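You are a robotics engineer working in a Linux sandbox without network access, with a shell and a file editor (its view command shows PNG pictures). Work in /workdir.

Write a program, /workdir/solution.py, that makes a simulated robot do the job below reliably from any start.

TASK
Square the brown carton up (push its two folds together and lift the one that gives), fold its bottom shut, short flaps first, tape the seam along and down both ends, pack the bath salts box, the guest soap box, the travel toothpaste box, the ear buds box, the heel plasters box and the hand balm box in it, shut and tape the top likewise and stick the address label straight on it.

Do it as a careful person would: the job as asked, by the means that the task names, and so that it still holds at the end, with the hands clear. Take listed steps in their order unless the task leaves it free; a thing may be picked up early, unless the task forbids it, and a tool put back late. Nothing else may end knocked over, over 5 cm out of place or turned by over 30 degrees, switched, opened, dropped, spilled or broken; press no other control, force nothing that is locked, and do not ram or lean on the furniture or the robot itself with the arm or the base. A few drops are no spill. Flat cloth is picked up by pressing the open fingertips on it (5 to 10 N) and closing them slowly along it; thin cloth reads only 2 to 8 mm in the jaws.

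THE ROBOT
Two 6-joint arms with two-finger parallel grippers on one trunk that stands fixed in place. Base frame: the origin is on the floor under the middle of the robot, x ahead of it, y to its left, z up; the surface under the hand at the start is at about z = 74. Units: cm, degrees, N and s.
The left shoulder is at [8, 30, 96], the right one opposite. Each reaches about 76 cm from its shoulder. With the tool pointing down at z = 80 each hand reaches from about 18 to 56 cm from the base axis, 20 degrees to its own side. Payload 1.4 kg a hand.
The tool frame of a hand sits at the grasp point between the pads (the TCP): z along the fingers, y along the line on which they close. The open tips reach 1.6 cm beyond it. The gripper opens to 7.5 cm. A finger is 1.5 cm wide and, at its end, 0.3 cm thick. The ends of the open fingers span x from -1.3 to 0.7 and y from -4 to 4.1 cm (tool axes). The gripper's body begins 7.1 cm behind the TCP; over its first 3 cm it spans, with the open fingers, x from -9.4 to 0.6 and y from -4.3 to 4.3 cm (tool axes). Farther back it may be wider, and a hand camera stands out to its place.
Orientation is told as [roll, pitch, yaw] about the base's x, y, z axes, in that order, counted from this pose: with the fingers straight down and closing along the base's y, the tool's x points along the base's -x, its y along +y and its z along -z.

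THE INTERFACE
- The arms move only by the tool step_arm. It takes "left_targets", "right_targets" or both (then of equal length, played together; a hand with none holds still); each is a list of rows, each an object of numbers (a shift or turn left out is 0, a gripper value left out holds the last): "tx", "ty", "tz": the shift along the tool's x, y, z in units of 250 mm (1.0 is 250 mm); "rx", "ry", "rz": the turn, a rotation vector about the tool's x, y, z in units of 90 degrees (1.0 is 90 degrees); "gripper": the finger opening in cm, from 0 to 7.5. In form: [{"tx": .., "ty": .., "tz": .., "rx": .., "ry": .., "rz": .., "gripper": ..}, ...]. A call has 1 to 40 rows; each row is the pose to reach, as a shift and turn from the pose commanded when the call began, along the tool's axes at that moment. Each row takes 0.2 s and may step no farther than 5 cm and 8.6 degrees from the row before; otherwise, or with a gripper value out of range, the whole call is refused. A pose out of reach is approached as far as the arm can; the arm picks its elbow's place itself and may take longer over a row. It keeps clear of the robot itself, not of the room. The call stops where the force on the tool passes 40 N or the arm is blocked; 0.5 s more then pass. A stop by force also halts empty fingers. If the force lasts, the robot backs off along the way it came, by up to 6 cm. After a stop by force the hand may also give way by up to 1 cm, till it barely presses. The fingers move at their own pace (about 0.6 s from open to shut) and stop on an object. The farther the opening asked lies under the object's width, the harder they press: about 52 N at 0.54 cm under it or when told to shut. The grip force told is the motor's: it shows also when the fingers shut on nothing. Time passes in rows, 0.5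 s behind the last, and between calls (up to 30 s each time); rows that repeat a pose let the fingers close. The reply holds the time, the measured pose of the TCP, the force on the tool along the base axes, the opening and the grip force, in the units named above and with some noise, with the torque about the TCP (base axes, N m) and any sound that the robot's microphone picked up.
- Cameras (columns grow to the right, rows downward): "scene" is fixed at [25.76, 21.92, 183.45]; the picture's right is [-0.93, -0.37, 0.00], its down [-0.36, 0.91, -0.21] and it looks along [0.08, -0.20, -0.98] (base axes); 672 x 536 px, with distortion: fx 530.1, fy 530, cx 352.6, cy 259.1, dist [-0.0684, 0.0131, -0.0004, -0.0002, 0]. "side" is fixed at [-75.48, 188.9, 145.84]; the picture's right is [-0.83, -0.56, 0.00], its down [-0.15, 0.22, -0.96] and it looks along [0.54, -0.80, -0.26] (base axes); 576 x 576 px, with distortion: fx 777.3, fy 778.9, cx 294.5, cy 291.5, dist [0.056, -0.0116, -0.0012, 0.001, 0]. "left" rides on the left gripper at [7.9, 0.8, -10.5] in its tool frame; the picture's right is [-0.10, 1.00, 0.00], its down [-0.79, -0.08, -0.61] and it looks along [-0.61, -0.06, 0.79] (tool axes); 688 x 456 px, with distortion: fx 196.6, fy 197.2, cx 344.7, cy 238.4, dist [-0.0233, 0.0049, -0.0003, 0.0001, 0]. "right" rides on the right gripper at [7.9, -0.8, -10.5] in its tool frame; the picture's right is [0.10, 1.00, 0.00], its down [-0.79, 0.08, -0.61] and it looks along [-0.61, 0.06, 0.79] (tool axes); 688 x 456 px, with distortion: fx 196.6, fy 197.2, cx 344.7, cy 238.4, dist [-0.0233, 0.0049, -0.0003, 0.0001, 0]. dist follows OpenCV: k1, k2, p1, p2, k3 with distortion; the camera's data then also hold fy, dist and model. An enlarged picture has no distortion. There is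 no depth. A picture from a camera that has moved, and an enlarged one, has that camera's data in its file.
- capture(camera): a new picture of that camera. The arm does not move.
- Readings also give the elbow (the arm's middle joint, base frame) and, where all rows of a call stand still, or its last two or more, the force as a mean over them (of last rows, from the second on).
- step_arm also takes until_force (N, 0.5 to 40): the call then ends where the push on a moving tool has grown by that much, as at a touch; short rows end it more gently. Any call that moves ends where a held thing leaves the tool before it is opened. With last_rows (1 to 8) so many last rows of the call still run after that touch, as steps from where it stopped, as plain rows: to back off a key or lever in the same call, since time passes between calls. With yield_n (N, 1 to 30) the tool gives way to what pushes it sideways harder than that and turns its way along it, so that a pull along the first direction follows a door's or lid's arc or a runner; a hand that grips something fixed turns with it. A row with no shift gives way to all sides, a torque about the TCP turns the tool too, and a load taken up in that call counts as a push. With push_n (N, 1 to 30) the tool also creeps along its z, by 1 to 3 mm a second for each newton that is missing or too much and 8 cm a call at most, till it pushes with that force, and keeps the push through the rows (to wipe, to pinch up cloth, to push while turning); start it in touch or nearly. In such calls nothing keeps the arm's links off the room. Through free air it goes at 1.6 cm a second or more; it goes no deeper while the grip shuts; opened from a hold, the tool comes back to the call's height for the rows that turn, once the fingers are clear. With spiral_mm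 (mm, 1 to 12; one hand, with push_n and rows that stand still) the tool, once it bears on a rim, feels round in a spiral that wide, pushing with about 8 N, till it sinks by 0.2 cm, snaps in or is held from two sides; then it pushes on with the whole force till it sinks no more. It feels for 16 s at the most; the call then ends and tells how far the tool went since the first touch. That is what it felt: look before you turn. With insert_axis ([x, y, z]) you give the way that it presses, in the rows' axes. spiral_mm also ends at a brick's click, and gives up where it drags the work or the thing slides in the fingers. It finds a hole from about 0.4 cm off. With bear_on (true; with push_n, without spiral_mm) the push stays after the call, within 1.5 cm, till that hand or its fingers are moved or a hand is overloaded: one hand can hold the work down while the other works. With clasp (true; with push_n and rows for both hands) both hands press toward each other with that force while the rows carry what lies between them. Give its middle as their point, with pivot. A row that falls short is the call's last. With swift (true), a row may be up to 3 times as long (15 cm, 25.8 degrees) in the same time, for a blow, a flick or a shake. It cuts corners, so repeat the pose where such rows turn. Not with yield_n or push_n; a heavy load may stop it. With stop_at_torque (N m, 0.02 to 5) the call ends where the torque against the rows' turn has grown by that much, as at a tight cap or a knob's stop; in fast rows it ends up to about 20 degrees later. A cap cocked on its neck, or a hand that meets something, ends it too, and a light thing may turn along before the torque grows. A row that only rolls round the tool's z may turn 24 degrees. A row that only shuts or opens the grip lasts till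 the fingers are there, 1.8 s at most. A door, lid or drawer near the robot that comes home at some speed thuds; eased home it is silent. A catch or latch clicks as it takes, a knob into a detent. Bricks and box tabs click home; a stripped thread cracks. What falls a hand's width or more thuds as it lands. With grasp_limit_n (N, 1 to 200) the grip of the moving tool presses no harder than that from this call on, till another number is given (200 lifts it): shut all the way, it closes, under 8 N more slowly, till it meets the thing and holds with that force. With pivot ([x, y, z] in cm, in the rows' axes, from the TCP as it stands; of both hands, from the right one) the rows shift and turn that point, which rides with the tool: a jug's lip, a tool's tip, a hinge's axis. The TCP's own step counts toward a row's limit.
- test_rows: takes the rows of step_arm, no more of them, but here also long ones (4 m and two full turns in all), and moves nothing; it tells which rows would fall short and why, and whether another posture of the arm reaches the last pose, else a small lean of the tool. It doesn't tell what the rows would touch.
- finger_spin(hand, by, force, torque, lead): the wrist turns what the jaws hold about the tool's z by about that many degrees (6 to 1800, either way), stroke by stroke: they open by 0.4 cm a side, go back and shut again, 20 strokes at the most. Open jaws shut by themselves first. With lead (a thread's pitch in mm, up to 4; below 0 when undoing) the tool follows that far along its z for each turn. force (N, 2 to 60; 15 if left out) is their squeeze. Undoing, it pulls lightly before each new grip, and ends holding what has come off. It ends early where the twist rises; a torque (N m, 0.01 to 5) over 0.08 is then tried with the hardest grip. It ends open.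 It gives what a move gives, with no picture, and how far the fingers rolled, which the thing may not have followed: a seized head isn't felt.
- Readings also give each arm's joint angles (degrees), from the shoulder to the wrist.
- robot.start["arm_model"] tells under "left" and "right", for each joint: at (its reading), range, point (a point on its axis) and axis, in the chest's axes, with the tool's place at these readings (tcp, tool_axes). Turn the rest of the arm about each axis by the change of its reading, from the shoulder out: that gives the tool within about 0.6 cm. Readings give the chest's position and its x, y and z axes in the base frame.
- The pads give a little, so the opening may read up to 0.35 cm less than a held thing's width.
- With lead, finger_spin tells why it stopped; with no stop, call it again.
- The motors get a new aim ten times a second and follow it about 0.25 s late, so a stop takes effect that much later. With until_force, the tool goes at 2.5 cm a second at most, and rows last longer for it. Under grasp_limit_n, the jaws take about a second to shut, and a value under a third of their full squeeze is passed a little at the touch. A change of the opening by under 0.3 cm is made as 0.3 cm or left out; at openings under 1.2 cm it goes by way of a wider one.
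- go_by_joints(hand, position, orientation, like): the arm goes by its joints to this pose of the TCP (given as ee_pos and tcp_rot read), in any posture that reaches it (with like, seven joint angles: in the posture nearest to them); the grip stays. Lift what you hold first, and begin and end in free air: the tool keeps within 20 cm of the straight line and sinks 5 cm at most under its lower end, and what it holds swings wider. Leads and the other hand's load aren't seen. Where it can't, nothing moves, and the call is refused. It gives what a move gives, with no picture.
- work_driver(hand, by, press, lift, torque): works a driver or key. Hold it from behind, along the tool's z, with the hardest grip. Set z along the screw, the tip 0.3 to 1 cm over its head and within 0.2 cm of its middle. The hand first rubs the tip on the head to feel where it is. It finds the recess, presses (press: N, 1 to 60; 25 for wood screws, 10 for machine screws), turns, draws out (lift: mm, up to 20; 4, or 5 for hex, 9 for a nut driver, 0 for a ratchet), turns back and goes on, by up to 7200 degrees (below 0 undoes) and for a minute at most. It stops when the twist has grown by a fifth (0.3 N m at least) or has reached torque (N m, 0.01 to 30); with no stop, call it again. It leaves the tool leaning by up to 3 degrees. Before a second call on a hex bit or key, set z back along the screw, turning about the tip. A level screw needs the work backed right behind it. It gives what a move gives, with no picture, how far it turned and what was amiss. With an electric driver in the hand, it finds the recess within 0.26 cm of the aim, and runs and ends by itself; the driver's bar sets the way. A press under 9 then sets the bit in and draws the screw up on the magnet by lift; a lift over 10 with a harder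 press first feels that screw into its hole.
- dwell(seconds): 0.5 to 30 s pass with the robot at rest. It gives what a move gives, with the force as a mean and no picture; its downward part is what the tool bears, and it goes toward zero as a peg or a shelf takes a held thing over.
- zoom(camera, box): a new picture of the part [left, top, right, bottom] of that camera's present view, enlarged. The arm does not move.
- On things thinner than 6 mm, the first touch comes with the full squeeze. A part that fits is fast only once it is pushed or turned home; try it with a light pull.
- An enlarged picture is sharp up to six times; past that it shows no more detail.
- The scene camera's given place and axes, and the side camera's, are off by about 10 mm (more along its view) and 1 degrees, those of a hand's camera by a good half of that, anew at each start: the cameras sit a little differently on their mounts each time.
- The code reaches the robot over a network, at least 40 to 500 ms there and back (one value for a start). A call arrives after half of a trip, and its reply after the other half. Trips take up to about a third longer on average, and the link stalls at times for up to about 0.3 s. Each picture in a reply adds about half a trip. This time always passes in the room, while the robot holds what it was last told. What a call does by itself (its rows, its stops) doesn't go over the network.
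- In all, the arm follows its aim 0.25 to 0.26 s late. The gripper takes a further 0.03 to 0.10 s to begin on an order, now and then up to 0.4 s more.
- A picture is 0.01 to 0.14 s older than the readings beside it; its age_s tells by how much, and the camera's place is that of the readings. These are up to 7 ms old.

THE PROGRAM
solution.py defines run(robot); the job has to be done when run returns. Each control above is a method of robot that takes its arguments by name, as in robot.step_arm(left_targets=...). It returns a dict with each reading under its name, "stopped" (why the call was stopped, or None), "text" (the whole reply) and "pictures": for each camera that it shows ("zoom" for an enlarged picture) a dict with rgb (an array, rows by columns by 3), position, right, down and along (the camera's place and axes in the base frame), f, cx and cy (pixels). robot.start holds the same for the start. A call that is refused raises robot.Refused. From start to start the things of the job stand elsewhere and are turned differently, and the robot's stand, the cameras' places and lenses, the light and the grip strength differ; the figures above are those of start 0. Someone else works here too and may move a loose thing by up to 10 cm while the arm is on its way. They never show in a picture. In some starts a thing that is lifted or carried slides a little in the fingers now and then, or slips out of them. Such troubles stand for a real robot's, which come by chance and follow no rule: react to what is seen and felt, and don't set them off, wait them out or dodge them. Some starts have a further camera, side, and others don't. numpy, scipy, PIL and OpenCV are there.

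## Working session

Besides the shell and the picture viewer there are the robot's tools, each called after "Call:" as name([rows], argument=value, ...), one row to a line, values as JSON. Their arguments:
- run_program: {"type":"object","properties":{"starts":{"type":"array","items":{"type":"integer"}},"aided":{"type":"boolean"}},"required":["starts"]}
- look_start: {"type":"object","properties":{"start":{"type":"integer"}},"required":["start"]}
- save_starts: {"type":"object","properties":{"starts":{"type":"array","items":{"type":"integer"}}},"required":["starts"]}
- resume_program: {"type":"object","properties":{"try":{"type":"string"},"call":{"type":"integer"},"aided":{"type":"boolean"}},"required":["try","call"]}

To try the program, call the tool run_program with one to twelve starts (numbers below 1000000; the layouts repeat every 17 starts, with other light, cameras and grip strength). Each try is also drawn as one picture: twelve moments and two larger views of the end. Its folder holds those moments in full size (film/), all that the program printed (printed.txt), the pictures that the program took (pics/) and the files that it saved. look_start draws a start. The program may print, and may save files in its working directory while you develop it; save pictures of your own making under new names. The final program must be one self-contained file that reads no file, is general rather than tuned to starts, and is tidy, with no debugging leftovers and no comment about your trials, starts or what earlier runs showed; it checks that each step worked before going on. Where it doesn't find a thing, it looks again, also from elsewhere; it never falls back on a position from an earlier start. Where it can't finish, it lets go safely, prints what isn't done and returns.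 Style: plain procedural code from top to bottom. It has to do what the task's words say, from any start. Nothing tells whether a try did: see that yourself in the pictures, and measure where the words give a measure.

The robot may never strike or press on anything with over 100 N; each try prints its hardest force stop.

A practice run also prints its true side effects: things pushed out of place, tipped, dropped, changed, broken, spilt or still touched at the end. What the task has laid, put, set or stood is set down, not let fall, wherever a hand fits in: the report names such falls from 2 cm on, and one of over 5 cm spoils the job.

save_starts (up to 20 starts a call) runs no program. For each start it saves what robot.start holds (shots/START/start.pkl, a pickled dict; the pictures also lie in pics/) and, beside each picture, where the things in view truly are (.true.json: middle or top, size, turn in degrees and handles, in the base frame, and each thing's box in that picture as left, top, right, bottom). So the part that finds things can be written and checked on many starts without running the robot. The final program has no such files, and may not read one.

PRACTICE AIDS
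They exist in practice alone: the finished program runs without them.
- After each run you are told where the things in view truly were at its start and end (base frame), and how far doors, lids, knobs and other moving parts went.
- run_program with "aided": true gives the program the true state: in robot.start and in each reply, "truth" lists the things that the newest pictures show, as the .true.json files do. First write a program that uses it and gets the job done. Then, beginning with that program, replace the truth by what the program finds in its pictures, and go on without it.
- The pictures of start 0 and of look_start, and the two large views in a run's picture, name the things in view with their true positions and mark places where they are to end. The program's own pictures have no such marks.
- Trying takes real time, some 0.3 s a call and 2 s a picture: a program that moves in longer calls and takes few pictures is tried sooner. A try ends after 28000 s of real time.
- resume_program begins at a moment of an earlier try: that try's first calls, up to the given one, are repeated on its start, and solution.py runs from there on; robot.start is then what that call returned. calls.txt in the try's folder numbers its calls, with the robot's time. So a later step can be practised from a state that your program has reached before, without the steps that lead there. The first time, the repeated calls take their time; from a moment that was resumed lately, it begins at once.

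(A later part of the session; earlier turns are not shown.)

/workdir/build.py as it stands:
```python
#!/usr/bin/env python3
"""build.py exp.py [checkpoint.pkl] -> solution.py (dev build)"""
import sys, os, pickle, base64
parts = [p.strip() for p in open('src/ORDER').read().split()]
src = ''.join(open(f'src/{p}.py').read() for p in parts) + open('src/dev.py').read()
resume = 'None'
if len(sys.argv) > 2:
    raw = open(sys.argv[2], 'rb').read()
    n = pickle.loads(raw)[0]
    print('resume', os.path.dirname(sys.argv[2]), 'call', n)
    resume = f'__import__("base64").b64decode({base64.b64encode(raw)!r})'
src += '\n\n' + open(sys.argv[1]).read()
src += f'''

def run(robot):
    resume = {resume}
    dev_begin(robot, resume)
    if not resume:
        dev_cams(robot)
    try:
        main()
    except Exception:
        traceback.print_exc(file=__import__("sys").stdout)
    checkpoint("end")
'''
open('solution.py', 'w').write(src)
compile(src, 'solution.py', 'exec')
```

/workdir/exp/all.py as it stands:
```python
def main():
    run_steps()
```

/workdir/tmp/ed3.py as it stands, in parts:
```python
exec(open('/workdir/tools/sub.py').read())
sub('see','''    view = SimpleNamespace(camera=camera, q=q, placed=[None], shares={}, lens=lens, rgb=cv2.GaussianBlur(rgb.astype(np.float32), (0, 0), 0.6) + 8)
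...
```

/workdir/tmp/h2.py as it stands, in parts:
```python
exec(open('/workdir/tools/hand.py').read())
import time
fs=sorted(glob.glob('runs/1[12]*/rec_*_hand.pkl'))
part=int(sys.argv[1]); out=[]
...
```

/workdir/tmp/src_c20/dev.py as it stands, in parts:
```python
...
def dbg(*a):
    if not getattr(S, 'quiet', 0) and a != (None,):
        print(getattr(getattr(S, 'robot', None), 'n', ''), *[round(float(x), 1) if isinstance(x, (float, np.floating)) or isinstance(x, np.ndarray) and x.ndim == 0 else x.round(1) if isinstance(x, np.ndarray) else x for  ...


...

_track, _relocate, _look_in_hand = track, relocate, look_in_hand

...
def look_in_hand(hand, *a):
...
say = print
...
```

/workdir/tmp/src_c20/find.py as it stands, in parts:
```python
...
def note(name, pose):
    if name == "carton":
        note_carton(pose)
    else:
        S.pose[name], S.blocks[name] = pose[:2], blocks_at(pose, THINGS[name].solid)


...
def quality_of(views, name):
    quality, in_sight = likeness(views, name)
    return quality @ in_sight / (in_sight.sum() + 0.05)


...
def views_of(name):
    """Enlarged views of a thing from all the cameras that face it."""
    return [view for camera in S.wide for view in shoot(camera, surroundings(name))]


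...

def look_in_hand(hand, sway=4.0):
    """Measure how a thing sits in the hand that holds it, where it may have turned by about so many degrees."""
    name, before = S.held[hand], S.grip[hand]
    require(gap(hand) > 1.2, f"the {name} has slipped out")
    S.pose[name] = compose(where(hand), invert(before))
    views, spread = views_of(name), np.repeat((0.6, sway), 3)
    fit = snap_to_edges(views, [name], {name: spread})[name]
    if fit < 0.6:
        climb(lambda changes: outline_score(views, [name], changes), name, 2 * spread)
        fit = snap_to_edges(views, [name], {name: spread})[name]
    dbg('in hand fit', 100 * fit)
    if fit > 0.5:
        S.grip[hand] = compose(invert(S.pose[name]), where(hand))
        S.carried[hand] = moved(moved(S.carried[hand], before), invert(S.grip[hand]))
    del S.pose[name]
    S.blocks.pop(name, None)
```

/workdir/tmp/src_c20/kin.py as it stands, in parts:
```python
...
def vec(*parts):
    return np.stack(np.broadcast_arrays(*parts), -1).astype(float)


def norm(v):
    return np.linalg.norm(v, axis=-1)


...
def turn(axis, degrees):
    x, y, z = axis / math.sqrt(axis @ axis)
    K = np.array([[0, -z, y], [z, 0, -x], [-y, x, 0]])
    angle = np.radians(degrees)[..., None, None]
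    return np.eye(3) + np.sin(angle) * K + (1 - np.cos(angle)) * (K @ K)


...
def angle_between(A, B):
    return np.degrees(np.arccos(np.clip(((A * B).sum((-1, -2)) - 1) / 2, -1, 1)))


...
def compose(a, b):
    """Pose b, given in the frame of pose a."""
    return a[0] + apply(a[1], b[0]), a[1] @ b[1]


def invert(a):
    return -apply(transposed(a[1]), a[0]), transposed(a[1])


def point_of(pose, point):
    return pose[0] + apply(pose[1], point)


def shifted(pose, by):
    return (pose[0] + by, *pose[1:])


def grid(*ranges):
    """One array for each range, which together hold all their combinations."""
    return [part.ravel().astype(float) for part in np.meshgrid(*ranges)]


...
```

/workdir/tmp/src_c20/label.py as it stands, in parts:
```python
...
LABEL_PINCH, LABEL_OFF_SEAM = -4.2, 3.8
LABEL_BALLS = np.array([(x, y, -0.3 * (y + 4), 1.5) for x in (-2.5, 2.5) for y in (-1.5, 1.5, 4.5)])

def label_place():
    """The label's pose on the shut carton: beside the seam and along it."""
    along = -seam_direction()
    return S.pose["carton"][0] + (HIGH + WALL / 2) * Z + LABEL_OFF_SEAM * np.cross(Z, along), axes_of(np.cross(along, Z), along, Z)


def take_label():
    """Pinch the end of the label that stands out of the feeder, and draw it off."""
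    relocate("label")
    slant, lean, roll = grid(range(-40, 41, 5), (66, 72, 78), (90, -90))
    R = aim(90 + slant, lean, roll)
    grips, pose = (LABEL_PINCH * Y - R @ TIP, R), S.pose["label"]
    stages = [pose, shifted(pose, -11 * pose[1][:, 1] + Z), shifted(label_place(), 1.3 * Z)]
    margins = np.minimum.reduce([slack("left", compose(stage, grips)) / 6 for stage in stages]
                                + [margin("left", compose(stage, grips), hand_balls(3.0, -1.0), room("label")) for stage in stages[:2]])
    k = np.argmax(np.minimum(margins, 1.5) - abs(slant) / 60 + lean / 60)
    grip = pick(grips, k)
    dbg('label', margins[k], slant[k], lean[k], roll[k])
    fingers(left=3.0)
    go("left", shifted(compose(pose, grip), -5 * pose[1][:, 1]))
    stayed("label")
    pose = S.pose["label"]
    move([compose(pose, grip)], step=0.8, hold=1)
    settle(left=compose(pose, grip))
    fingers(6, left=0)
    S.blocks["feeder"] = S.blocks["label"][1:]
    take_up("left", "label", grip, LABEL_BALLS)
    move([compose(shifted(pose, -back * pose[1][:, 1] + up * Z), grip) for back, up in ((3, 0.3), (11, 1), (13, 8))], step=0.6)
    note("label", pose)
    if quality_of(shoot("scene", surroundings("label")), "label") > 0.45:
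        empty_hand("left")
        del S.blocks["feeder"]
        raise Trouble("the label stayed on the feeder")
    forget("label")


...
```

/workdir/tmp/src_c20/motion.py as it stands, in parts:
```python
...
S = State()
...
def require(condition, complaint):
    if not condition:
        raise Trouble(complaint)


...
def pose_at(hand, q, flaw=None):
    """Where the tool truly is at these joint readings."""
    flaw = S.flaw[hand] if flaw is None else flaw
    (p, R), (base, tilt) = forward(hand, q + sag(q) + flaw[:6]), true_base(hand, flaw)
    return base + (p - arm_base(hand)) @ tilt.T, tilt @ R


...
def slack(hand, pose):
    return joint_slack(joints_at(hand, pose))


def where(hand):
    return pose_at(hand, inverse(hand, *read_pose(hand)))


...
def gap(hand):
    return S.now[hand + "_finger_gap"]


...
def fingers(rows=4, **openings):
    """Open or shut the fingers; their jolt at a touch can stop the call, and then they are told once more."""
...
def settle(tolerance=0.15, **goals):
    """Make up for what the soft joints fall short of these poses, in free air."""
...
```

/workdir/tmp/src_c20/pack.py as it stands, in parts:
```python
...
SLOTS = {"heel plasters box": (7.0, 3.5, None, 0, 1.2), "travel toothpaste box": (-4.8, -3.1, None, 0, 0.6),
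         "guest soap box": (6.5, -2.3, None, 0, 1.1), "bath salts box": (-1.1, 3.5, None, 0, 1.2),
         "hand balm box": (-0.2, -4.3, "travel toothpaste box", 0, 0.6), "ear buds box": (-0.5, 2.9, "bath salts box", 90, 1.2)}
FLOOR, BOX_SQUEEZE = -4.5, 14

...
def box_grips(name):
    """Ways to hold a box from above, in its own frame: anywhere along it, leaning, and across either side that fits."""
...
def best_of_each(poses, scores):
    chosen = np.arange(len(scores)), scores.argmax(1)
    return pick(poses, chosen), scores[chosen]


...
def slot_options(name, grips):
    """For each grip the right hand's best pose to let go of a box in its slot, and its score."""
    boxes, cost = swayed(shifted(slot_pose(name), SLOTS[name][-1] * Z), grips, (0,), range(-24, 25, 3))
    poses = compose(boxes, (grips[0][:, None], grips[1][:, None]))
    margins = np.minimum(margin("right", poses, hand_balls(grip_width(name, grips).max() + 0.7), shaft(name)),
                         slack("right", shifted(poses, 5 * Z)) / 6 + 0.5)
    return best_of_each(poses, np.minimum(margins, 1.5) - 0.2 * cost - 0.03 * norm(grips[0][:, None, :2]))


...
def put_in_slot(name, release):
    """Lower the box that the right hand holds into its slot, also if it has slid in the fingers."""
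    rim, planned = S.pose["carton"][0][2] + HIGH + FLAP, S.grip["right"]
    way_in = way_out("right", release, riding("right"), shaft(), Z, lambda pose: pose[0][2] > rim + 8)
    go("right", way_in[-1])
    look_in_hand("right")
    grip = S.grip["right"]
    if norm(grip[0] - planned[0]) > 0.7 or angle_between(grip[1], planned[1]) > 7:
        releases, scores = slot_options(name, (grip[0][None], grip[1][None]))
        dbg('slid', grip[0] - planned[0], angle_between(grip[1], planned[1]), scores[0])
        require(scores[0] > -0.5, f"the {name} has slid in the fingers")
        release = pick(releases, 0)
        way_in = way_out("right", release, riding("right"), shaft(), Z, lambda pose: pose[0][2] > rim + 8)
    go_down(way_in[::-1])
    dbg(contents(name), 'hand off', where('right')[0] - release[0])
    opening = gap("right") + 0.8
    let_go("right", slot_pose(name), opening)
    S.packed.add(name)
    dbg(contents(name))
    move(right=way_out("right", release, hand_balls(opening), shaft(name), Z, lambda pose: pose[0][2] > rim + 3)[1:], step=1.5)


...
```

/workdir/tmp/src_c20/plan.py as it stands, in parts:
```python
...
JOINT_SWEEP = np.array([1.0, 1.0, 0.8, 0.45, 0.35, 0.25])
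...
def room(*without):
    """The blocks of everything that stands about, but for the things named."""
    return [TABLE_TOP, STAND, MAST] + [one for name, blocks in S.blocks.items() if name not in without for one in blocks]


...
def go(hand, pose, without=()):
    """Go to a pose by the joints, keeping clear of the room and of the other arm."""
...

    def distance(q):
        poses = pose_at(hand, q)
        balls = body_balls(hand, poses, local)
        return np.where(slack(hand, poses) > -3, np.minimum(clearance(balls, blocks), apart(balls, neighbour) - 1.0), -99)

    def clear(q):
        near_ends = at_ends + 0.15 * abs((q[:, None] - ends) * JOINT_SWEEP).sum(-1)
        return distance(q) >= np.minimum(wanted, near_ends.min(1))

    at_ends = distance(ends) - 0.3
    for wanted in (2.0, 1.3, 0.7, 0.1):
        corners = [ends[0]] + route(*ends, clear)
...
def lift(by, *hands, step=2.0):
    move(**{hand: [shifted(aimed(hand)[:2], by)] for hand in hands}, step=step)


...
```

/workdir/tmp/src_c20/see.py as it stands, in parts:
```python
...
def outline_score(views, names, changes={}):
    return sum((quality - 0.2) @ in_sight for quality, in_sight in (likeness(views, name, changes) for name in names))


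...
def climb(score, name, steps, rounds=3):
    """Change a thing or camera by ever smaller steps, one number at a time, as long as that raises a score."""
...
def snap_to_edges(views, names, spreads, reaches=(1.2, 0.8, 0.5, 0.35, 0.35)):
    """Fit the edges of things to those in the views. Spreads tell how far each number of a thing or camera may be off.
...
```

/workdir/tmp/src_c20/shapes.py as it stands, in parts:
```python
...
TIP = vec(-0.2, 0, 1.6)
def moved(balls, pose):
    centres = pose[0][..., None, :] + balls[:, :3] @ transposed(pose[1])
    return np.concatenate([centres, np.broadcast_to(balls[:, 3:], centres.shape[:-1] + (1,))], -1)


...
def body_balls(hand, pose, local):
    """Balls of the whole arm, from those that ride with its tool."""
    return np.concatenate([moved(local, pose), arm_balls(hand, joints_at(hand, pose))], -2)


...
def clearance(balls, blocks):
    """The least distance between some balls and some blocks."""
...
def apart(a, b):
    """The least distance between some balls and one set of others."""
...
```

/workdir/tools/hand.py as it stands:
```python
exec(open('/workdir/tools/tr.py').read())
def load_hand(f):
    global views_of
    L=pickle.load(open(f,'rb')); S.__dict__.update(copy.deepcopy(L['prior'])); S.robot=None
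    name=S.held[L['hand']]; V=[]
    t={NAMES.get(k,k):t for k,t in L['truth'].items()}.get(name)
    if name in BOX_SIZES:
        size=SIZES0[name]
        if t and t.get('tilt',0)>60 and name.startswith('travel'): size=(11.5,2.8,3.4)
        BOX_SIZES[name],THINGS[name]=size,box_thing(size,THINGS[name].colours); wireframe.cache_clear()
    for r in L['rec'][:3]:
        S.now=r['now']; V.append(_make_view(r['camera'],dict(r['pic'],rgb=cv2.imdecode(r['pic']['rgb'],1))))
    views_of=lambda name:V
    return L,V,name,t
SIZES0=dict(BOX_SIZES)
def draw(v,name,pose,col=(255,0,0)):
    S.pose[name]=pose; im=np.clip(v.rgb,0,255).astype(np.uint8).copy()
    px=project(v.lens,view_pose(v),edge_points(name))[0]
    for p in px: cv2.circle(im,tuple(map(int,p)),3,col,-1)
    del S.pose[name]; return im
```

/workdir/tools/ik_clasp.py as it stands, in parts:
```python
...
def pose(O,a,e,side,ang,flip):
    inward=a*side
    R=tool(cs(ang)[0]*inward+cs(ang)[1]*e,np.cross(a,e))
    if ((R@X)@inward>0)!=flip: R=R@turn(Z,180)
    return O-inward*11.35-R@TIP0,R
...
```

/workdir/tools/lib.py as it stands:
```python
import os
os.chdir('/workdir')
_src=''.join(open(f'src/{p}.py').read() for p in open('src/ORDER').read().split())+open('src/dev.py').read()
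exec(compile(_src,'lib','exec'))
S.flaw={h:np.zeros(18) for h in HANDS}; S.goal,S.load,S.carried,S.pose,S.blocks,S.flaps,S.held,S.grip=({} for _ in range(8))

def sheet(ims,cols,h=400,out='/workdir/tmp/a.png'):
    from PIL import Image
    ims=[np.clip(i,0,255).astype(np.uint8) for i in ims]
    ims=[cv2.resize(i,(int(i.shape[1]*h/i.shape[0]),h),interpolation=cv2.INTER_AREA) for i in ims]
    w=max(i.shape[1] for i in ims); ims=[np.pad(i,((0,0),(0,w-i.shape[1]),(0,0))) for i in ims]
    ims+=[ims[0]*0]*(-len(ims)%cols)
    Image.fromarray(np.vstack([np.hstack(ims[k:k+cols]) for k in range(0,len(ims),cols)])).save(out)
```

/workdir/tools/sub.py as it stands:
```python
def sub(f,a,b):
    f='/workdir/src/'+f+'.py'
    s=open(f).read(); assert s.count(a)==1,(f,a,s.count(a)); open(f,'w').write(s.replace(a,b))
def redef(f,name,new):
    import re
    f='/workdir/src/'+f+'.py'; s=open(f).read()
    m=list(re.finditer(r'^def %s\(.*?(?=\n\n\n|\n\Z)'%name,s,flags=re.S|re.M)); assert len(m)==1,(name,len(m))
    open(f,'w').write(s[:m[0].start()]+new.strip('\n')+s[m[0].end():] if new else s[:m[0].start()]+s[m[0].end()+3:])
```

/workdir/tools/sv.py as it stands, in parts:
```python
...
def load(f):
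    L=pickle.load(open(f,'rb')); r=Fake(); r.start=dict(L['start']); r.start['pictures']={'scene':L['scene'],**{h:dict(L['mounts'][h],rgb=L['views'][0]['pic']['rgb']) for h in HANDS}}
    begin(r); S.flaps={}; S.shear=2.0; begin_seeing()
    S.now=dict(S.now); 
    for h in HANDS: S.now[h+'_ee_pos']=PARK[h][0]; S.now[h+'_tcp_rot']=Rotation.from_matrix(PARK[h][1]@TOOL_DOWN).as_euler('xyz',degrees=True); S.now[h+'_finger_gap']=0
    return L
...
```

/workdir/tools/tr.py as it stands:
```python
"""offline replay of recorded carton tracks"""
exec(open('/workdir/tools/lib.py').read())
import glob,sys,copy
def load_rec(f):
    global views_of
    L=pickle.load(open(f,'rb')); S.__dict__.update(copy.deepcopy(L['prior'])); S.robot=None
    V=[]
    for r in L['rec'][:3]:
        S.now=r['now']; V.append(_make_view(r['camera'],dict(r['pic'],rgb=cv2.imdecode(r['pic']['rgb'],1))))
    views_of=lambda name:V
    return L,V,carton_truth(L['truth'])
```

```bash
cd /workdir && export OMP_NUM_THREADS=1 && cat > tmp/h4.py <<'E'
exec(open('/workdir/tools/hand.py').read())
fs=sorted(glob.glob('runs/1[12]*/rec_*_hand.pkl'))
rows=[]
for f in fs:
    L,V,name,t=load_hand(f); hand=L['hand']; before=S.grip[hand]; views=V
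    if t is None or gap(hand)<1.2: continue
    spread=np.repeat((0.6,0.8 if name=='gun' else 4.0),3)
    def err(pose): return norm(pose[0]-t['centre']), np.degrees(np.arccos(np.clip(abs(pose[1][2,2]),0,1)))-(t.get('tilt') or 0)
    S.pose[name]=compose(where(hand),invert(before)); a=err(S.pose[name])
    fit=snap_to_edges(views,[name],{name:spread})[name]; b=err(S.pose[name]); q=quality_of(views,name); keepp=S.pose[name]
    fit3=snap_to_edges(views,[name],{name:spread})[name]; d=err(S.pose[name]); S.pose[name]=keepp
    fit2=fit
    if fit<0.6:
        climb(lambda changes: outline_score(views,[name],changes),name,2*spread)
        fit2=snap_to_edges(views,[name],{name:spread})[name]
    c=err(S.pose[name])
    rows.append((f[5:-9],name[:6],fit,q,fit2,*a,*b,*c,fit3,*d))
    if fit<0.6 and (abs(c[1]-b[1])>4 or abs(c[0]-b[0])>0.6 or fit<0.5) or abs(a[1])>9 and name!='gun': say(f[5:-9],name[:6],f"fit {fit:.2f} q{q:.2f} | none {a[0]:.1f} {a[1]:.0f} | snap {b[0]:.1f} {b[1]:.0f} | climb {fit2:.2f} {c[0]:.1f} {c[1]:.0f} | snap2 {fit3:.2f} {d[0]:.1f} {d[1]:.0f}")
E
python3 tmp/h4.py | cut -c1-150 | head -50
```

```text
110_start19/rec_0618 heel p fit 0.56 q0.65 | none 0.5 -0 | snap 0.5 0 | climb 0.59 0.7 10 | snap2 0.60 0.7 0
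110_start21/rec_0471 gun fit 0.57 q0.38 | none 0.9 -3 | snap 0.4 -3 | climb 0.48 1.7 -19 | snap2 0.58 0.4 -3
110_start21/rec_0634 gun fit 0.59 q0.38 | none 0.8 -3 | snap 0.3 -3 | climb 0.51 1.6 -18 | snap2 0.58 0.3 -3
113_start34/rec_0422 gun fit 0.60 q0.31 | none 0.3 1 | snap 0.4 1 | climb 0.42 2.7 -10 | snap2 0.65 0.4 1
117_start35/rec_0616 guest  fit 0.50 q0.73 | none 0.4 -0 | snap 0.4 -0 | climb 0.52 0.9 16 | snap2 0.57 0.4 -0
117_start36/rec_0759 bath s fit 0.57 q0.65 | none 1.3 1 | snap 1.0 0 | climb 0.67 1.1 -8 | snap2 0.60 1.2 1
117_start58/rec_0606 guest  fit 0.59 q0.75 | none 0.2 1 | snap 0.3 0 | climb 0.66 0.6 7 | snap2 0.59 0.3 0
121_start74/rec_0555 heel p fit 0.59 q0.72 | none 0.5 -0 | snap 0.3 -1 | climb 0.65 1.4 16 | snap2 0.59 0.3 -1
121_start82/rec_0544 heel p fit 0.54 q0.71 | none 0.6 -0 | snap 0.7 -1 | climb 0.57 0.9 5 | snap2 0.57 0.6 -1
121_start94/rec_0390 gun fit 0.59 q0.37 | none 0.6 1 | snap 0.6 1 | climb 0.42 3.0 -7 | snap2 0.71 0.6 1
122_start103/rec_0719 ear bu fit 0.65 q0.29 | none 3.3 -45 | snap 3.4 -46 | climb 0.65 3.4 -46 | snap2 0.68 3.4 -46
122_start105/rec_0649 ear bu fit 0.66 q0.18 | none 3.7 -48 | snap 3.7 -48 | climb 0.66 3.7 -48 | snap2 0.71 3.6 -50
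122_start106/rec_0522 heel p fit 0.59 q0.68 | none 0.4 -0 | snap 0.5 -0 | climb 0.65 0.8 6 | snap2 0.57 0.4 0
122_start106/rec_0606 travel fit 0.74 q0.85 | none 0.5 -89 | snap 0.3 -89 | climb 0.74 0.3 -89 | snap2 0.76 0.3 -90
122_start106/rec_0665 guest  fit 0.36 q0.53 | none 0.7 -1 | snap 1.1 -1 | climb 0.53 1.0 13 | snap2 0.52 1.7 -1
122_start106/rec_0691 guest  fit 0.41 q0.74 | none 0.9 -1 | snap 0.8 5 | climb 0.59 0.5 8 | snap2 0.60 1.1 6
122_start106/rec_0717 guest  fit 0.47 q0.73 | none 0.9 -0 | snap 0.8 5 | climb 0.60 0.6 8 | snap2 0.63 1.0 7
122_start107/rec_0419 gun fit 0.55 q0.09 | none 4.1 -3 | snap 3.9 -3 | climb 0.46 1.3 -6 | snap2 0.45 3.3 -3
122_start107/rec_0479 gun fit 0.39 q-0.21 | none 3.6 -2 | snap 4.5 -2 | climb 0.64 0.9 -8 | snap2 0.41 4.6 -2
122_start114/rec_0562 travel fit 0.47 q0.85 | none 0.2 -1 | snap 0.3 -0 | climb 0.47 0.3 1 | snap2 0.47 0.3 -0
122_start116/rec_0554 heel p fit 0.59 q0.70 | none 0.5 -0 | snap 0.5 0 | climb 0.50 0.6 6 | snap2 0.59 0.5 0
```

```bash
cd /workdir && export OMP_NUM_THREADS=1 && cat > tmp/e1.py <<'E'
exec(open('/workdir/tools/sub.py').read())
redef('find','look_in_hand','''def look_in_hand(hand, sway=4.0):
    """Measure how a thing sits in the hand: nearly as it was taken, turned by about so many degrees, or slid far in the fingers."""
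    def outline(pose):
        S.pose[name] = pose
        return outline_score(views, [name])

    def fitted(pose):
        S.pose[name] = pose
        return snap_to_edges(views, [name], {name: np.repeat((0.6, sway), 3)})[name], quality_of(views, name), S.pose[name]

    name, before = S.held[hand], S.grip[hand]
    require(gap(hand) > 1.2, f"the {name} has slipped out")
    expected = S.pose[name] = compose(where(hand), invert(before))
    views = views_of(name)
    x, z, angle = grid(np.linspace(-3, 3, 5), (-1, 0, 1.5, 3), range(-90, 91, 10))
    slid = zip(*compose(compose(where(hand), (TIP + vec(x, 0, z) - turn(Y, angle) @ TIP, turn(Y, angle))), invert(before)))
    near, far = fitted(expected), max(map(fitted, sorted(slid, key=outline)[-6:]), key=lambda one: one[0] + one[1] / 2)
    fit, _, pose = far if far[1] > near[1] + 0.35 else near
    dbg('in hand fit', 100 * np.array([*near[:2], *far[:2]]))
    if fit > 0.5:
        S.grip[hand] = compose(invert(pose), where(hand))
        S.carried[hand] = moved(moved(S.carried[hand], before), invert(S.grip[hand]))
    del S.pose[name]
    S.blocks.pop(name, None)
''')
sub('plan','''    def distance(q):
        poses = pose_at(hand, q)
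        balls = body_balls(hand, poses, local)
        return np.where(slack(hand, poses) > -3, np.minimum(clearance(balls, blocks), apart(balls, neighbour) - 1.0), -99)

    def clear(q):
        near_ends = at_ends + 0.15 * abs((q[:, None] - ends) * JOINT_SWEEP).sum(-1)
        return distance(q) >= np.minimum(wanted, near_ends.min(1))

    at_ends = distance(ends) - 0.3
''','''    def distance(q):
        balls = body_balls(hand, pose_at(hand, q), local)
        return np.minimum(clearance(balls, blocks), apart(balls, neighbour) - 1.0)

    def clear(q):
        near_ends = at_ends + 0.15 * abs((q[:, None] - ends) * JOINT_SWEEP).sum(-1)
        return (distance(q) >= np.minimum(wanted, near_ends.min(1))) & (slack(hand, pose_at(hand, q)) > least_slack)

    at_ends, least_slack = distance(ends) - 0.3, min(-3, slack(hand, pose_at(hand, ends[0])) - 1)
''')
E
python3 tmp/e1.py; sed -n 110,172p src/kin.py; grep -n "def look_in_hand" -A12 src/dev.py; cat tmp/lb2.py; cat exp/q1.py
```

```text
def rpy(roll, pitch, yaw):
    return turn(Z, yaw) @ turn(Y, pitch) @ turn(X, roll) @ TOOL_DOWN


def tool(along, closing):
    """Tool axes with the fingers along one direction and closing along the other."""
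    z = unit(along)
    y = unit(closing - z * (z * closing).sum(-1, keepdims=True))
    return axes_of(np.cross(y, z), y, z)


def aim(heading, lean, roll=0.0):
    """Tool axes leaning from straight down toward a heading, rolled about the fingers."""
    return turn(Z, heading) @ turn(Y, -lean) @ TOOL_DOWN @ turn(Z, roll)


def arm_base(hand):
    return np.array([6.0, 30.0 * SIDE[hand], 96.0])


def arm_chain(hand, q):
    """Places of shoulder, elbow, bend of the forearm, wrist, wrist centre and TCP, and the tool's axes."""
    q = np.moveaxis(q, -1, 0)
    A = turn(Z, q[0])
    fore, last = A @ turn(Y, q[1] + q[2] - 90), A @ turn(Y, q[1] + q[2] + q[3] - 180)
    shoulder = arm_base(hand) + A @ (2.0 * X)
    elbow = shoulder + A @ turn(Y, q[1]) @ (26.4 * Z)
    wrist = elbow + fore @ (24.5 * X + 6.0 * Z)
    centre = wrist - last @ (7.4 * Z)
    R = last @ turn(X, -q[4]) @ turn(Z, -q[5]) @ TOOL_DOWN
    return [shoulder, elbow, elbow + fore @ (6.0 * X + 6.0 * Z), wrist, centre, centre + R @ WRIST_TO_TCP], R


def forward(hand, q):
    points, R = arm_chain(hand, q)
    return points[-1], R


def inverse(hand, p, R):
    """Joint angles for a pose of the TCP; the stretched arm's where it is too far."""
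    c = p - R @ WRIST_TO_TCP - arm_base(hand)
    heading = heading_of(c)
    M = turn(Z, -heading) @ R @ TOOL_DOWN
    pitch = np.arctan2(M[..., 0, 2], M[..., 2, 2])
    swing = np.arcsin(np.clip(M[..., 1, 2], -1, 1))
    roll = np.arctan2(-M[..., 1, 0], M[..., 1, 1])
    r = norm(c[..., :2]) - 2.0 + 7.4 * np.sin(pitch)
    h = c[..., 2] + 7.4 * np.cos(pitch)
    upper, fore = 26.4, math.hypot(24.5, 6.0)
    bend = np.arccos(np.clip((r * r + h * h - upper ** 2 - fore ** 2) / (2 * upper * fore), -1, 1))
    lift = np.arctan2(r, h) - np.arctan2(fore * np.sin(bend), upper + fore * np.cos(bend))
    elbow = bend + math.atan2(6.0, 24.5)
    return np.degrees(vec(np.radians(heading), lift, elbow, pitch + math.pi - lift - elbow, swing, roll))


def jacobian(hand, q):
    """Rows for the six joints: the TCP's way (m) and turn for a radian of each."""
    (shoulder, elbow, _, wrist, centre, p), R = arm_chain(hand, q)
    A = turn(Z, q[0])
    axes = np.array([Z, A @ Y, A @ Y, A @ Y, -A @ turn(Y, q[1] + q[2] + q[3] - 180) @ X, R @ Z])
    return np.hstack([np.cross(axes, p - np.array([arm_base(hand), shoulder, elbow, wrist, centre, centre])) / 100, axes])
252:def look_in_hand(hand, *a):
253-    S.robot.union = {}; REC.clear(); prior = state_copy(); name = S.held[hand]
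254-    _look_in_hand(hand, *a)
255-    t = {NAMES.get(k, k): t for k, t in S.robot.union.items()}.get(name)
256-    at = lambda grip: compose(where(hand), invert(grip))
257-    if t: print(S.robot.n, 'INHAND', name, 'prior', (at(prior['grip'][hand])[0] - t['centre']).round(1), 'seen', (at(S.grip[hand])[0] - t['centre']).round(1), 'turned', angle_between(prior['grip'][hand][1], S.grip[hand][1]).round(1))
258-    dump('hand', prior=prior, hand=hand)
259-
260-
261-def gt(tag=''):
262-    """roller place in seam coordinates, by the readings"""
263-    t = seam_direction(); o = roller_spot(0, 0); B = np.array([t, np.cross(Z, t), Z])
264-    G = compose(where('right'), invert(S.grip['right']))
exec(open('/workdir/tools/tr.py').read())
class Done(Exception): pass
def sim(run):
    global move,fingers,settle,relocate,stayed,quality_of,shoot,reset_aim,dbg
    n,d=pickle.load(open(run+'/ck_19.pkl','rb')); S.__dict__.update(d); S.robot=None
    log=[]
    def move(left=None,right=None,**k):
        if left: S.goal['left']=left[-1]; log.append(left)
    fingers=settle=relocate=stayed=shoot=reset_aim=lambda *a,**k:None
    quality_of=lambda *a:0
    dbg=lambda *a:log.append(a)
    lab=S.pose['label']
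    take_label()
    S.now=dict(S.now,left_finger_gap=0.03)
    pose = compose(shifted(label_place(), 1.3 * Z), S.grip["left"])
    go("left", shifted(pose, 6 * Z))
    P=log[-1]; cl=[float(clearance(moved(S.carried['left'],p),S.blocks['leaflet'])) for p in P]
    up=[compose(p,invert(S.grip['left']))[1][2,2] for p in P]
    say(run[-3:],lab[0].round(0),round(heading_of(lab[1][:,0])),np.round(log[0][1:],1),'n',len(P),'min leaflet',round(min(cl),1),'at',int(np.argmin(cl)),compose(P[np.argmin(cl)],invert(S.grip['left']))[0].round(1),'min up',round(min(up),2),'leaflet',S.pose['leaflet'][0].round(0))
for r in sorted(glob.glob('runs/122_*')):
    if os.path.exists(r+'/ck_19.pkl'): sim(r)
def main():
    global BOX_SQUEEZE
    run_steps(1)
    key = int(S.pose['label'][0][0] * 7 + S.pose['label'][0][1] * 3)
    forces = np.roll([20, 25, 30, 36, 45, 70], key % 6)
    out = []
    for name, BOX_SQUEEZE in zip(SLOTS, map(float, forces)):
        try:
            relocate(name)
            plans = plan_shifts(name, [(S.pose[name], 0)])
            if not plans or max(plans, key=lambda p: p[0])[1] < 0: continue
            hand, grip, taking, setting, target = max(plans, key=lambda plan: plan[0])[2:]
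            take_box(hand, name, taking, grip); rest(1.0)
            out.append(f"{name[:6]} {BOX_SQUEEZE:.0f} F{S.now[hand + '_grip_force']:.0f} gap{gap(hand) - grip_width(name, grip):.2f}")
            set_box_down(hand, setting, target)
        except Exception as e:
            out.append(f'{name[:6]} {BOX_SQUEEZE} {e}'); recover()
    say(' | '.join(out))
    relocate("label")
    slant, lean, roll = grid(range(-60, 61, 5), (66, 72, 78), (90, -90))
    R = aim(90 + slant, lean, roll)
    grips, pose = (LABEL_PINCH * Y - R @ TIP, R), S.pose["label"]
    draws = [((1, 1), (3, 4), (4, 9)), ((2, 0.5), (5, 2), (6, 8)), ((0, 2), (0, 5), (0, 10))][key % 3]
    stages = [pose, shifted(pose, -5 * pose[1][:, 1] + Z)]
    margins = np.minimum.reduce([margin("left", compose(stage, grips), hand_balls(3.0, -1.0), room("label")) for stage in stages[:2]])
    k = np.argmax(np.minimum(margins, 1.5) - abs(slant) / 60 + lean / 60)
    grip = pick(grips, k)
    fingers(left=3.0)
    go("left", shifted(compose(pose, grip), -5 * pose[1][:, 1]))
    stayed("label")
    pose = S.pose["label"]
    move([compose(pose, grip)], step=0.8, hold=1)
    settle(left=compose(pose, grip))
    fingers(6, left=0)
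    say('label', margins[k].round(1), slant[k], draws)
    for back, up in draws:
        at = shifted(pose, -back * pose[1][:, 1] + up * Z)
        move([compose(at, grip)], step=0.6); rest()
        shoot('scene', surroundings('label')); t = S.robot.truth.get('address label')
        say(back, up, t and (point_of(invert(at), np.array(t['centre'])).round(1), t.get('tilt')), falls_short('left').round(1))
    snap('lab', at[0], 30, ('scene', 'side', 'left'))
```

```bash
cd /workdir && export OMP_NUM_THREADS=1 && for n in "heel" "travel" "guest" "bath" "hand" "ear"; do echo "== $n"; grep -h "pack $n" runs/122_*/log.txt | cut -c1-150 | awk 'NR%2==0' | head -6; done; cat tmp/sl4.py
```

```text
== heel
583 pack heel plasters box 1.0 0.5 [-0.5  0.   0.9] (hd -0 lean 42 q [10. 32. 52.]) (hd -43 lean 46 q [ 6. 40. 91.])
512 pack heel plasters box 1.0 0.5 [-1.1  0.   1. ] (hd 20 lean 36 q [11. 17. 27.]) (hd -39 lean 41 q [15. 34. 87.])
520 pack heel plasters box 0.7 0.5 [-1.1  0.   1. ] (hd -20 lean 36 q [26.  0. -1.]) (hd -38 lean 41 q [ 5. 35. 86.])
512 pack heel plasters box 1.0 0.5 [-0.5  0.   0.9] (hd 0 lean 42 q [12. 33. 46.]) (hd -42 lean 46 q [ 8. 42. 86.])
544 pack heel plasters box 1.0 0.5 [-0.5  0.   0.9] (hd 0 lean 42 q [10. 34. 52.]) (hd -43 lean 46 q [ 6. 42. 92.])
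== travel
619 pack travel toothpaste box 1.0 0.1 [-0.3  0.   1.2] (hd -1 lean 36 q [17. 27. 51.]) (hd 124 lean 36 q [ 48. -37. -94.])
549 pack travel toothpaste box 1.0 -0.2 [ 2.1 -0.   1.5] (hd 20 lean 18 q [41.  7. 27.]) (hd 124 lean 18 q [ 52. -19. -91.])
596 pack travel toothpaste box 0.9 -0.2 [ 2.1 -0.   1.8] (hd 44 lean 18 q [38.  0.  5.]) (hd 124 lean 18 q [ 53. -19. -91.])
556 pack travel toothpaste box 1.0 0.1 [-0.3  0.   1.2] (hd 0 lean 36 q [18. 29. 48.]) (hd 124 lean 36 q [ 47. -36. -97.])
552 pack travel toothpaste box 1.0 -0.0 [-1.4  0.   0.8] (hd 0 lean 54 q [-5. 43. 41.]) (hd 120 lean 54 q [  58.  -52. -109.])
581 pack travel toothpaste box 1.0 0.1 [-0.3  0.   1.2] (hd -0 lean 36 q [19. 29. 52.]) (hd 124 lean 36 q [ 49. -36. -93.])
== guest
657 pack guest soap box 1.0 -0.1 [-0.2  0.   1.3] (hd -0 lean 36 q [19. 27. 53.]) (hd -73 lean 36 q [44. 35. 89.])
655 pack guest soap box 1.0 -0.2 [-1.7  0.   1.5] (hd 20 lean 24 q [32. 10. 27.]) (hd -72 lean 24 q [50. 24. 85.])
707 pack guest soap box 1.0 -0.2 [-1.7  0.   1.5] (hd 21 lean 24 q [29. 10. 26.]) (hd -72 lean 24 q [50. 24. 85.])
585 pack guest soap box 1.0 -0.2 [-0.2  0.   1.3] (hd -0 lean 36 q [17. 26. 49.]) (hd -66 lean 36 q [36. 34. 81.])
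567 pack guest soap box 1.0 -0.2 [-0.2  0.   1.3] (hd 0 lean 36 q [17. 29. 49.]) (hd -69 lean 36 q [39. 36. 87.])
596 pack guest soap box 1.0 0.0 [-1.   0.   1.4] (hd 1 lean 30 q [28. 22. 46.]) (hd -75 lean 31 q [47. 30. 82.])
== bath
694 pack bath salts box 1.0 0.4 [-1.6  0.   2.2] (hd -40 lean 18 q [ 61.  16. -79.]) (hd 67 lean 27 q [ 15. -24.  80.])
626 pack bath salts box 1.0 0.4 [-1.6  0.   2.2] (hd -39 lean 18 q [ 59.  15. -82.]) (hd 71 lean 27 q [ 18. -25.  72.])
604 pack bath salts box 1.0 0.4 [-1.6  0.   2.2] (hd -40 lean 18 q [ 61.  17. -82.]) (hd 67 lean 27 q [ 13. -22.  77.])
632 pack bath salts box 1.0 0.4 [-1.6  0.   2.2] (hd -40 lean 18 q [ 66.  16. -84.]) (hd 64 lean 30 q [ 14. -24.  74.])
600 pack bath salts box 1.0 0.4 [-0.8  0.   2.2] (hd -40 lean 12 q [ 63.  10. -81.]) (hd 61 lean 22 q [ 24. -18.  79.])
== hand
732 pack hand balm box 1.0 1.5 [-0.   0.2  2.2] (hd 50 lean 6 q [60. -2.  1.]) (hd 25 lean 6 q [40. -2.  0.])
648 pack hand balm box 1.0 1.5 [-0.   0.1  2.2] (hd 0 lean 0 q [59. -1. 83.]) (hd 0 lean 0 q [48. -2. -7.])
646 pack hand balm box 1.0 1.5 [-0.   0.1  2.2] (hd 0 lean 0 q [64. -1. 96.]) (hd 0 lean 0 q [47. -0. -3.])
655 pack hand balm box 1.0 1.5 [-0.   0.1  2.2] (hd 0 lean 0 q [ 30.  -0. -83.]) (hd 0 lean 0 q [51. -1. -5.])
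623 pack hand balm box 1.0 1.5 [-0.   0.1  2.2] (hd 0 lean 0 q [33. -1. 85.]) (hd 0 lean 0 q [51. -2. -2.])
== ear
780 pack ear buds box 1.0 0.4 [-3.2  0.   1.9] (hd 139 lean 24 q [ 66. -26. -97.]) (hd 25 lean 24 q [20. -2.  1.])
669 pack ear buds box 1.0 0.4 [-3.2  0.   1.9] (hd -2 lean 24 q [41. -3. -4.]) (hd 28 lean 24 q [20. -5. -6.])
667 pack ear buds box 1.0 0.4 [-3.2  0.   1.9] (hd -11 lean 24 q [14.  0. -3.]) (hd 25 lean 24 q [18. -0. -2.])
677 pack ear buds box 1.0 0.4 [-3.2  0.   1.9] (hd -11 lean 24 q [21. -0. -1.]) (hd 25 lean 24 q [22. -2. -4.])
644 pack ear buds box 1.0 0.4 [-3.2  0.   1.9] (hd -12 lean 24 q [20. -1.  3.]) (hd 27 lean 24 q [22. -4. -2.])
exec(open('/workdir/tools/tr.py').read())
def ck(f):
    n,d=pickle.load(open(f,'rb')); S.__dict__.update(d); S.robot=None
for run in ('90','72'):
  for k,name in enumerate(SLOTS):
    for ang in (0,11):
        ck(f'runs/121_start{run}/ck_{10+k}.pkl')
        S.flaps[faces_for_hands(SHORT_FACES)['left'],'top']=ang; note_carton(S.pose['carton'])
        grips,rel,sc=slot_choices(name); D=invert(deck())
        p=pick(rel,0); g=pick(grips,0); loc=hand_balls(grip_width(name,g)+0.7)
        S.carried['right']=moved(box_balls(name),invert(g)); S.now=dict(S.now,right_finger_gap=float(grip_width(name,g)))
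        rim=S.pose["carton"][0][2] + HIGH + FLAP
        way=way_out("right", p, riding("right"), shaft(), Z, lambda pose: pose[0][2] > rim + 8)
        del S.carried['right']
        ms=[float(margin('right',w,loc,shaft(name))) for w in way]
        cam=[point_of(D,point_of(w,vec(8.5,0,-12.1))) for w in way[:5]]
        say(run,name[:6],ang,round(float(sc[0]),2),g[0].round(1),desc('right',p),'way',np.round(ms[:9],1),'cam',cam[0].round(1),cam[2].round(1),'box2',(point_of(D,compose(way[2],invert(g))[0])-point_of(D,slot_pose(name)[0])).round(1))
```

```bash
cd /workdir && export OMP_NUM_THREADS=1 && cat > tmp/sl6.py <<'E'
exec(open('/workdir/tools/tr.py').read())
def ck(f):
    n,d=pickle.load(open(f,'rb')); S.__dict__.update(d); S.robot=None
for run in ('103','105','110'):
  for k,name in enumerate(SLOTS):
    if k not in (3,5): continue
    ck(f'runs/122_start{run}/ck_{10+k}.pkl')
    grips=box_grips(name); rel,sc=slot_options(name,grips); tip=point_of(grips,TIP)[:,0].round(1)
    say(run,name[:6],[(float(x),round(float(sc[tip==x].max()),2), round(float(np.degrees(np.arccos(-grips[1][tip==x][sc[tip==x].argmax()][2,2]))))) for x in np.unique(tip)])
E
python3 tmp/sl6.py
```

```text
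103 bath s [(-2.9, 0.18, 18), (-1.9, 0.38, 18), (-1.0, 0.37, 12), (0.0, -0.09, 6), (1.0, -0.03, 6), (1.9, -0.15, 0), (2.9, -0.18, 6)]
103 ear bu [(-2.4, 0.4, 24), (-1.6, 0.25, 24), (-0.8, -0.53, 24), (0.0, -0.88, 30), (0.8, -1.16, 18), (1.6, -1.42, 18), (2.4, -1.5, 18)]
105 bath s [(-2.9, 0.1, 18), (-1.9, 0.38, 18), (-1.0, 0.27, 12), (0.0, -0.09, 6), (1.0, -0.03, 6), (1.9, -0.32, 0), (2.9, -0.15, 6)]
105 ear bu [(-2.4, 0.4, 24), (-1.6, 0.25, 24), (-0.8, -0.53, 24), (0.0, -0.88, 30), (0.8, -1.16, 18), (1.6, -1.42, 18), (2.4, -1.5, 18)]
110 bath s [(-2.9, 0.01, 18), (-1.9, 0.38, 18), (-1.0, 0.08, 12), (0.0, -0.14, 12), (1.0, -0.03, 6), (1.9, -0.54, 0), (2.9, -0.16, 6)]
110 ear bu [(-2.4, 0.4, 24), (-1.6, 0.25, 24), (-0.8, -0.53, 24), (0.0, -0.88, 30), (0.8, -1.16, 18), (1.6, -1.42, 18), (2.4, -1.5, 18)]
```

```bash
cd /workdir && export OMP_NUM_THREADS=1 && cat > tmp/e2.py <<'E'
exec(open('/workdir/tools/sub.py').read())
sub('pack','FLOOR, BOX_SQUEEZE = -4.5, 14','FLOOR, BOX_SQUEEZE = -4.5, 25')
sub('pack','''    return best_of_each(poses, np.minimum(margins, 1.5) - 0.2 * cost - 0.03 * norm(grips[0][:, None, :2]))''',
'''    off_centre = norm(point_of(grips, TIP)[:, None, :2])
    return best_of_each(poses, np.minimum(margins, 1.5) - 0.2 * cost - 0.3 * np.maximum(off_centre - 1.6, 0) - 0.04 * off_centre)''')
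sub('label','''LABEL_BALLS = np.array([(x, y, -0.3 * (y + 4), 1.5) for x in (-2.5, 2.5) for y in (-1.5, 1.5, 4.5)])''',
'''LABEL_BALLS = np.array([(x, y, -(y + 4) / 4, 1.2 + (y + 4) / 4) for x in (-2.5, 2.5) for y in (-1.5, 1.5, 4.5)])''')
sub('label','''    slant, lean, roll = grid(range(-40, 41, 5), (66, 72, 78), (90, -90))''','''    slant, lean, roll = grid(range(-50, 51, 5), (66, 72, 78), (90, -90))''')
sub('label','''    stages = [pose, shifted(pose, -11 * pose[1][:, 1] + Z), shifted(label_place(), 1.3 * Z)]''',
'''    stages = [pose, *(shifted(pose, -5 * pose[1][:, 1] + up * Z) for up in (0, 12)), shifted(label_place(), 1.3 * Z)]''')
sub('label','''    move([compose(shifted(pose, -back * pose[1][:, 1] + up * Z), grip) for back, up in ((3, 0.3), (11, 1), (13, 8))], step=0.6)
    note("label", pose)''','''    move([compose(shifted(pose, -back * pose[1][:, 1] + up * Z), grip) for back, up in ((2, 0.5), (5, 2), (5, 12))], step=0.6)
    go("left", compose(shifted(label_place(), 9 * Z), grip))
    note("label", pose)''')
sub('label','''    go("left", shifted(pose, 6 * Z))
    settle(left=shifted(pose, 6 * Z))
    lift(-6 * Z, "left", step=0.6)''','''    go("left", shifted(pose, 7.7 * Z))
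    settle(left=shifted(pose, 7.7 * Z))
    lift(-7.7 * Z, "left", step=0.6)''')
E
python3 tmp/e2.py; python3 tmp/sl6.py | head -2
cat > tmp/lb3.py <<'E'
exec(open('/workdir/tools/tr.py').read())
def sim(run):
    global move,fingers,settle,relocate,stayed,quality_of,shoot,reset_aim,dbg
    n,d=pickle.load(open(run+'/ck_19.pkl','rb')); S.__dict__.update(d); S.robot=None
    log=[]
    def move(left=None,right=None,**k):
        if left: S.goal['left']=left[-1]; log.append(left)
    fingers=settle=relocate=stayed=shoot=reset_aim=lambda *a,**k:None
    quality_of=lambda *a:0
    dbg=lambda *a:log.append(a)
    lab=S.pose['label']; S.now=dict(S.now,left_finger_gap=0.03)
    take_label()
    P=log[-1]; cl=[float(clearance(moved(S.carried['left'],p),S.blocks['leaflet'])) for p in P]
    allc=min(float(clearance(moved(S.carried['left'],p),room())) for p in P)
    up=[compose(p,invert(S.grip['left']))[1][2,2] for p in P]
    say(run[5:],lab[0][:2].round(0),np.round(log[0][1:],1),'n',len(P),'leaflet',round(min(cl),1),'all',round(allc,1),'up',round(min(up),2))
seen=set()
for r in sorted(glob.glob('runs/1[12]*_*'),reverse=True):
    lay=int(r.split('start')[1])%17
    if os.path.exists(r+'/ck_19.pkl') and lay not in seen: seen.add(lay); sim(r)
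E
python3 tmp/lb3.py
```

```text
103 bath s [(-2.9, -0.25, 18), (-1.9, 0.25, 18), (-1.0, 0.36, 12), (0.0, -0.08, 6), (1.0, -0.04, 6), (1.9, -0.27, 0), (2.9, -0.59, 6)]
103 ear bu [(-2.4, 0.16, 24), (-1.6, 0.26, 24), (-0.8, -0.51, 24), (0.0, -0.85, 30), (0.8, -1.19, 18), (1.6, -1.46, 18), (2.4, -1.78, 18)]
122_start118 [45. 44.] [  1.3 -10.   66.  -90. ] n 24 leaflet 5.2 all 3.2 up 1.0
122_start116 [71. 28.] [ 2.3  0.  78.  90. ] n 13 leaflet 13.3 all 3.4 up 1.0
122_start115 [67. 26.] [ 2.3  0.  78.  90. ] n 15 leaflet 14.3 all 3.1 up 1.0
122_start114 [61. 38.] [ 1.8  0.  72.  90. ] n 14 leaflet 99.0 all 3.5 up 1.0
122_start113 [50. 35.] [  2.2 -35.   78.  -90. ] n 16 leaflet 12.4 all 3.2 up 1.0
122_start110 [63. 26.] [ 2.7  0.  78.  90. ] n 8 leaflet 99.0 all 3.4 up 1.0
122_start109 [55. 42.] [  2.5   0.   78.  -90. ] n 20 leaflet 8.8 all 3.2 up 1.0
122_start104 [65. 18.] [ 2.  0. 78. 90.] n 5 leaflet 99.0 all 3.5 up 1.0
122_start103 [62. 41.] [  2.   0.  78. -90.] n 18 leaflet 99.0 all 3.3 up 1.0
121_start94 [59. 25.] [ 2.8  0.  66.  90. ] n 10 leaflet 99.0 all 3.5 up 1.0
121_start83 [56. 34.] [  3.1   0.   78.  -90. ] n 18 leaflet 99.0 all 2.7 up 1.0
121_start78 [46. 35.] [ 1.6 45.  78.  90. ] n 14 leaflet 9.6 all 3.5 up 1.0
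121_start74 [67. 29.] [ 1.7  0.  78.  90. ] n 10 leaflet 99.0 all 3.5 up 1.0
121_start72 [61. 34.] [  1.6   0.   78.  -90. ] n 17 leaflet 99.0 all 3.3 up 1.0
121_start68 [63. 34.] [  1.9   0.   72.  -90. ] n 13 leaflet 11.5 all 3.5 up 1.0
117_start56 [70. 26.] [ 3.2  0.  78.  90. ] n 8 leaflet 14.2 all 3.5 up 1.0
117_start54 [59. 36.] [  2.2   0.   78.  -90. ] n 19 leaflet 99.0 all 2.7 up 1.0
```

```bash
cd /workdir && export OMP_NUM_THREADS=1 && python3 - <<'E'
exec(open('/workdir/tools/sub.py').read())
sub('pack','require(scores[0] > -0.5, f"the {name} has slid in the fingers")','require(scores[0] > -0.9, f"the {name} has slid in the fingers")')
E
cat > tmp/h5.py <<'E'
exec(open('/workdir/tools/hand.py').read())
dbg=lambda *a:None
for f in ['runs/122_start105/rec_0649_hand.pkl','runs/122_start103/rec_0719_hand.pkl','runs/122_start106/rec_0665_hand.pkl','runs/122_start107/rec_0419_hand.pkl','runs/122_start107/rec_0479_hand.pkl','runs/122_start110/rec_0404_hand.pkl']:
    L,V,name,t=load_hand(f); h=L['hand']; b=S.grip[h]
    _look_in_hand(h,0.8 if name=='gun' else 4.0)
    say(name,(compose(where(h),invert(S.grip[h]))[0]-t['centre']).round(1),norm(S.grip[h][0]-b[0]).round(1),angle_between(S.grip[h][1],b[1]).round())
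E
python3 tmp/h5.py; python3 build.py exp/all.py
```

```text
ear buds box [-0.2  0.2  1.1] 0.3 47.0
ear buds box [ 0.1 -0.   0.3] 0.9 51.0
guest soap box [ 0.1  0.3 -0.6] 0.0 0.0
gun [0.4 0.5 0.9] 3.9 10.0
gun [0.4 0.1 0.6] 3.8 1.0
gun [0.  0.1 0.3] 0.5 1.0
```

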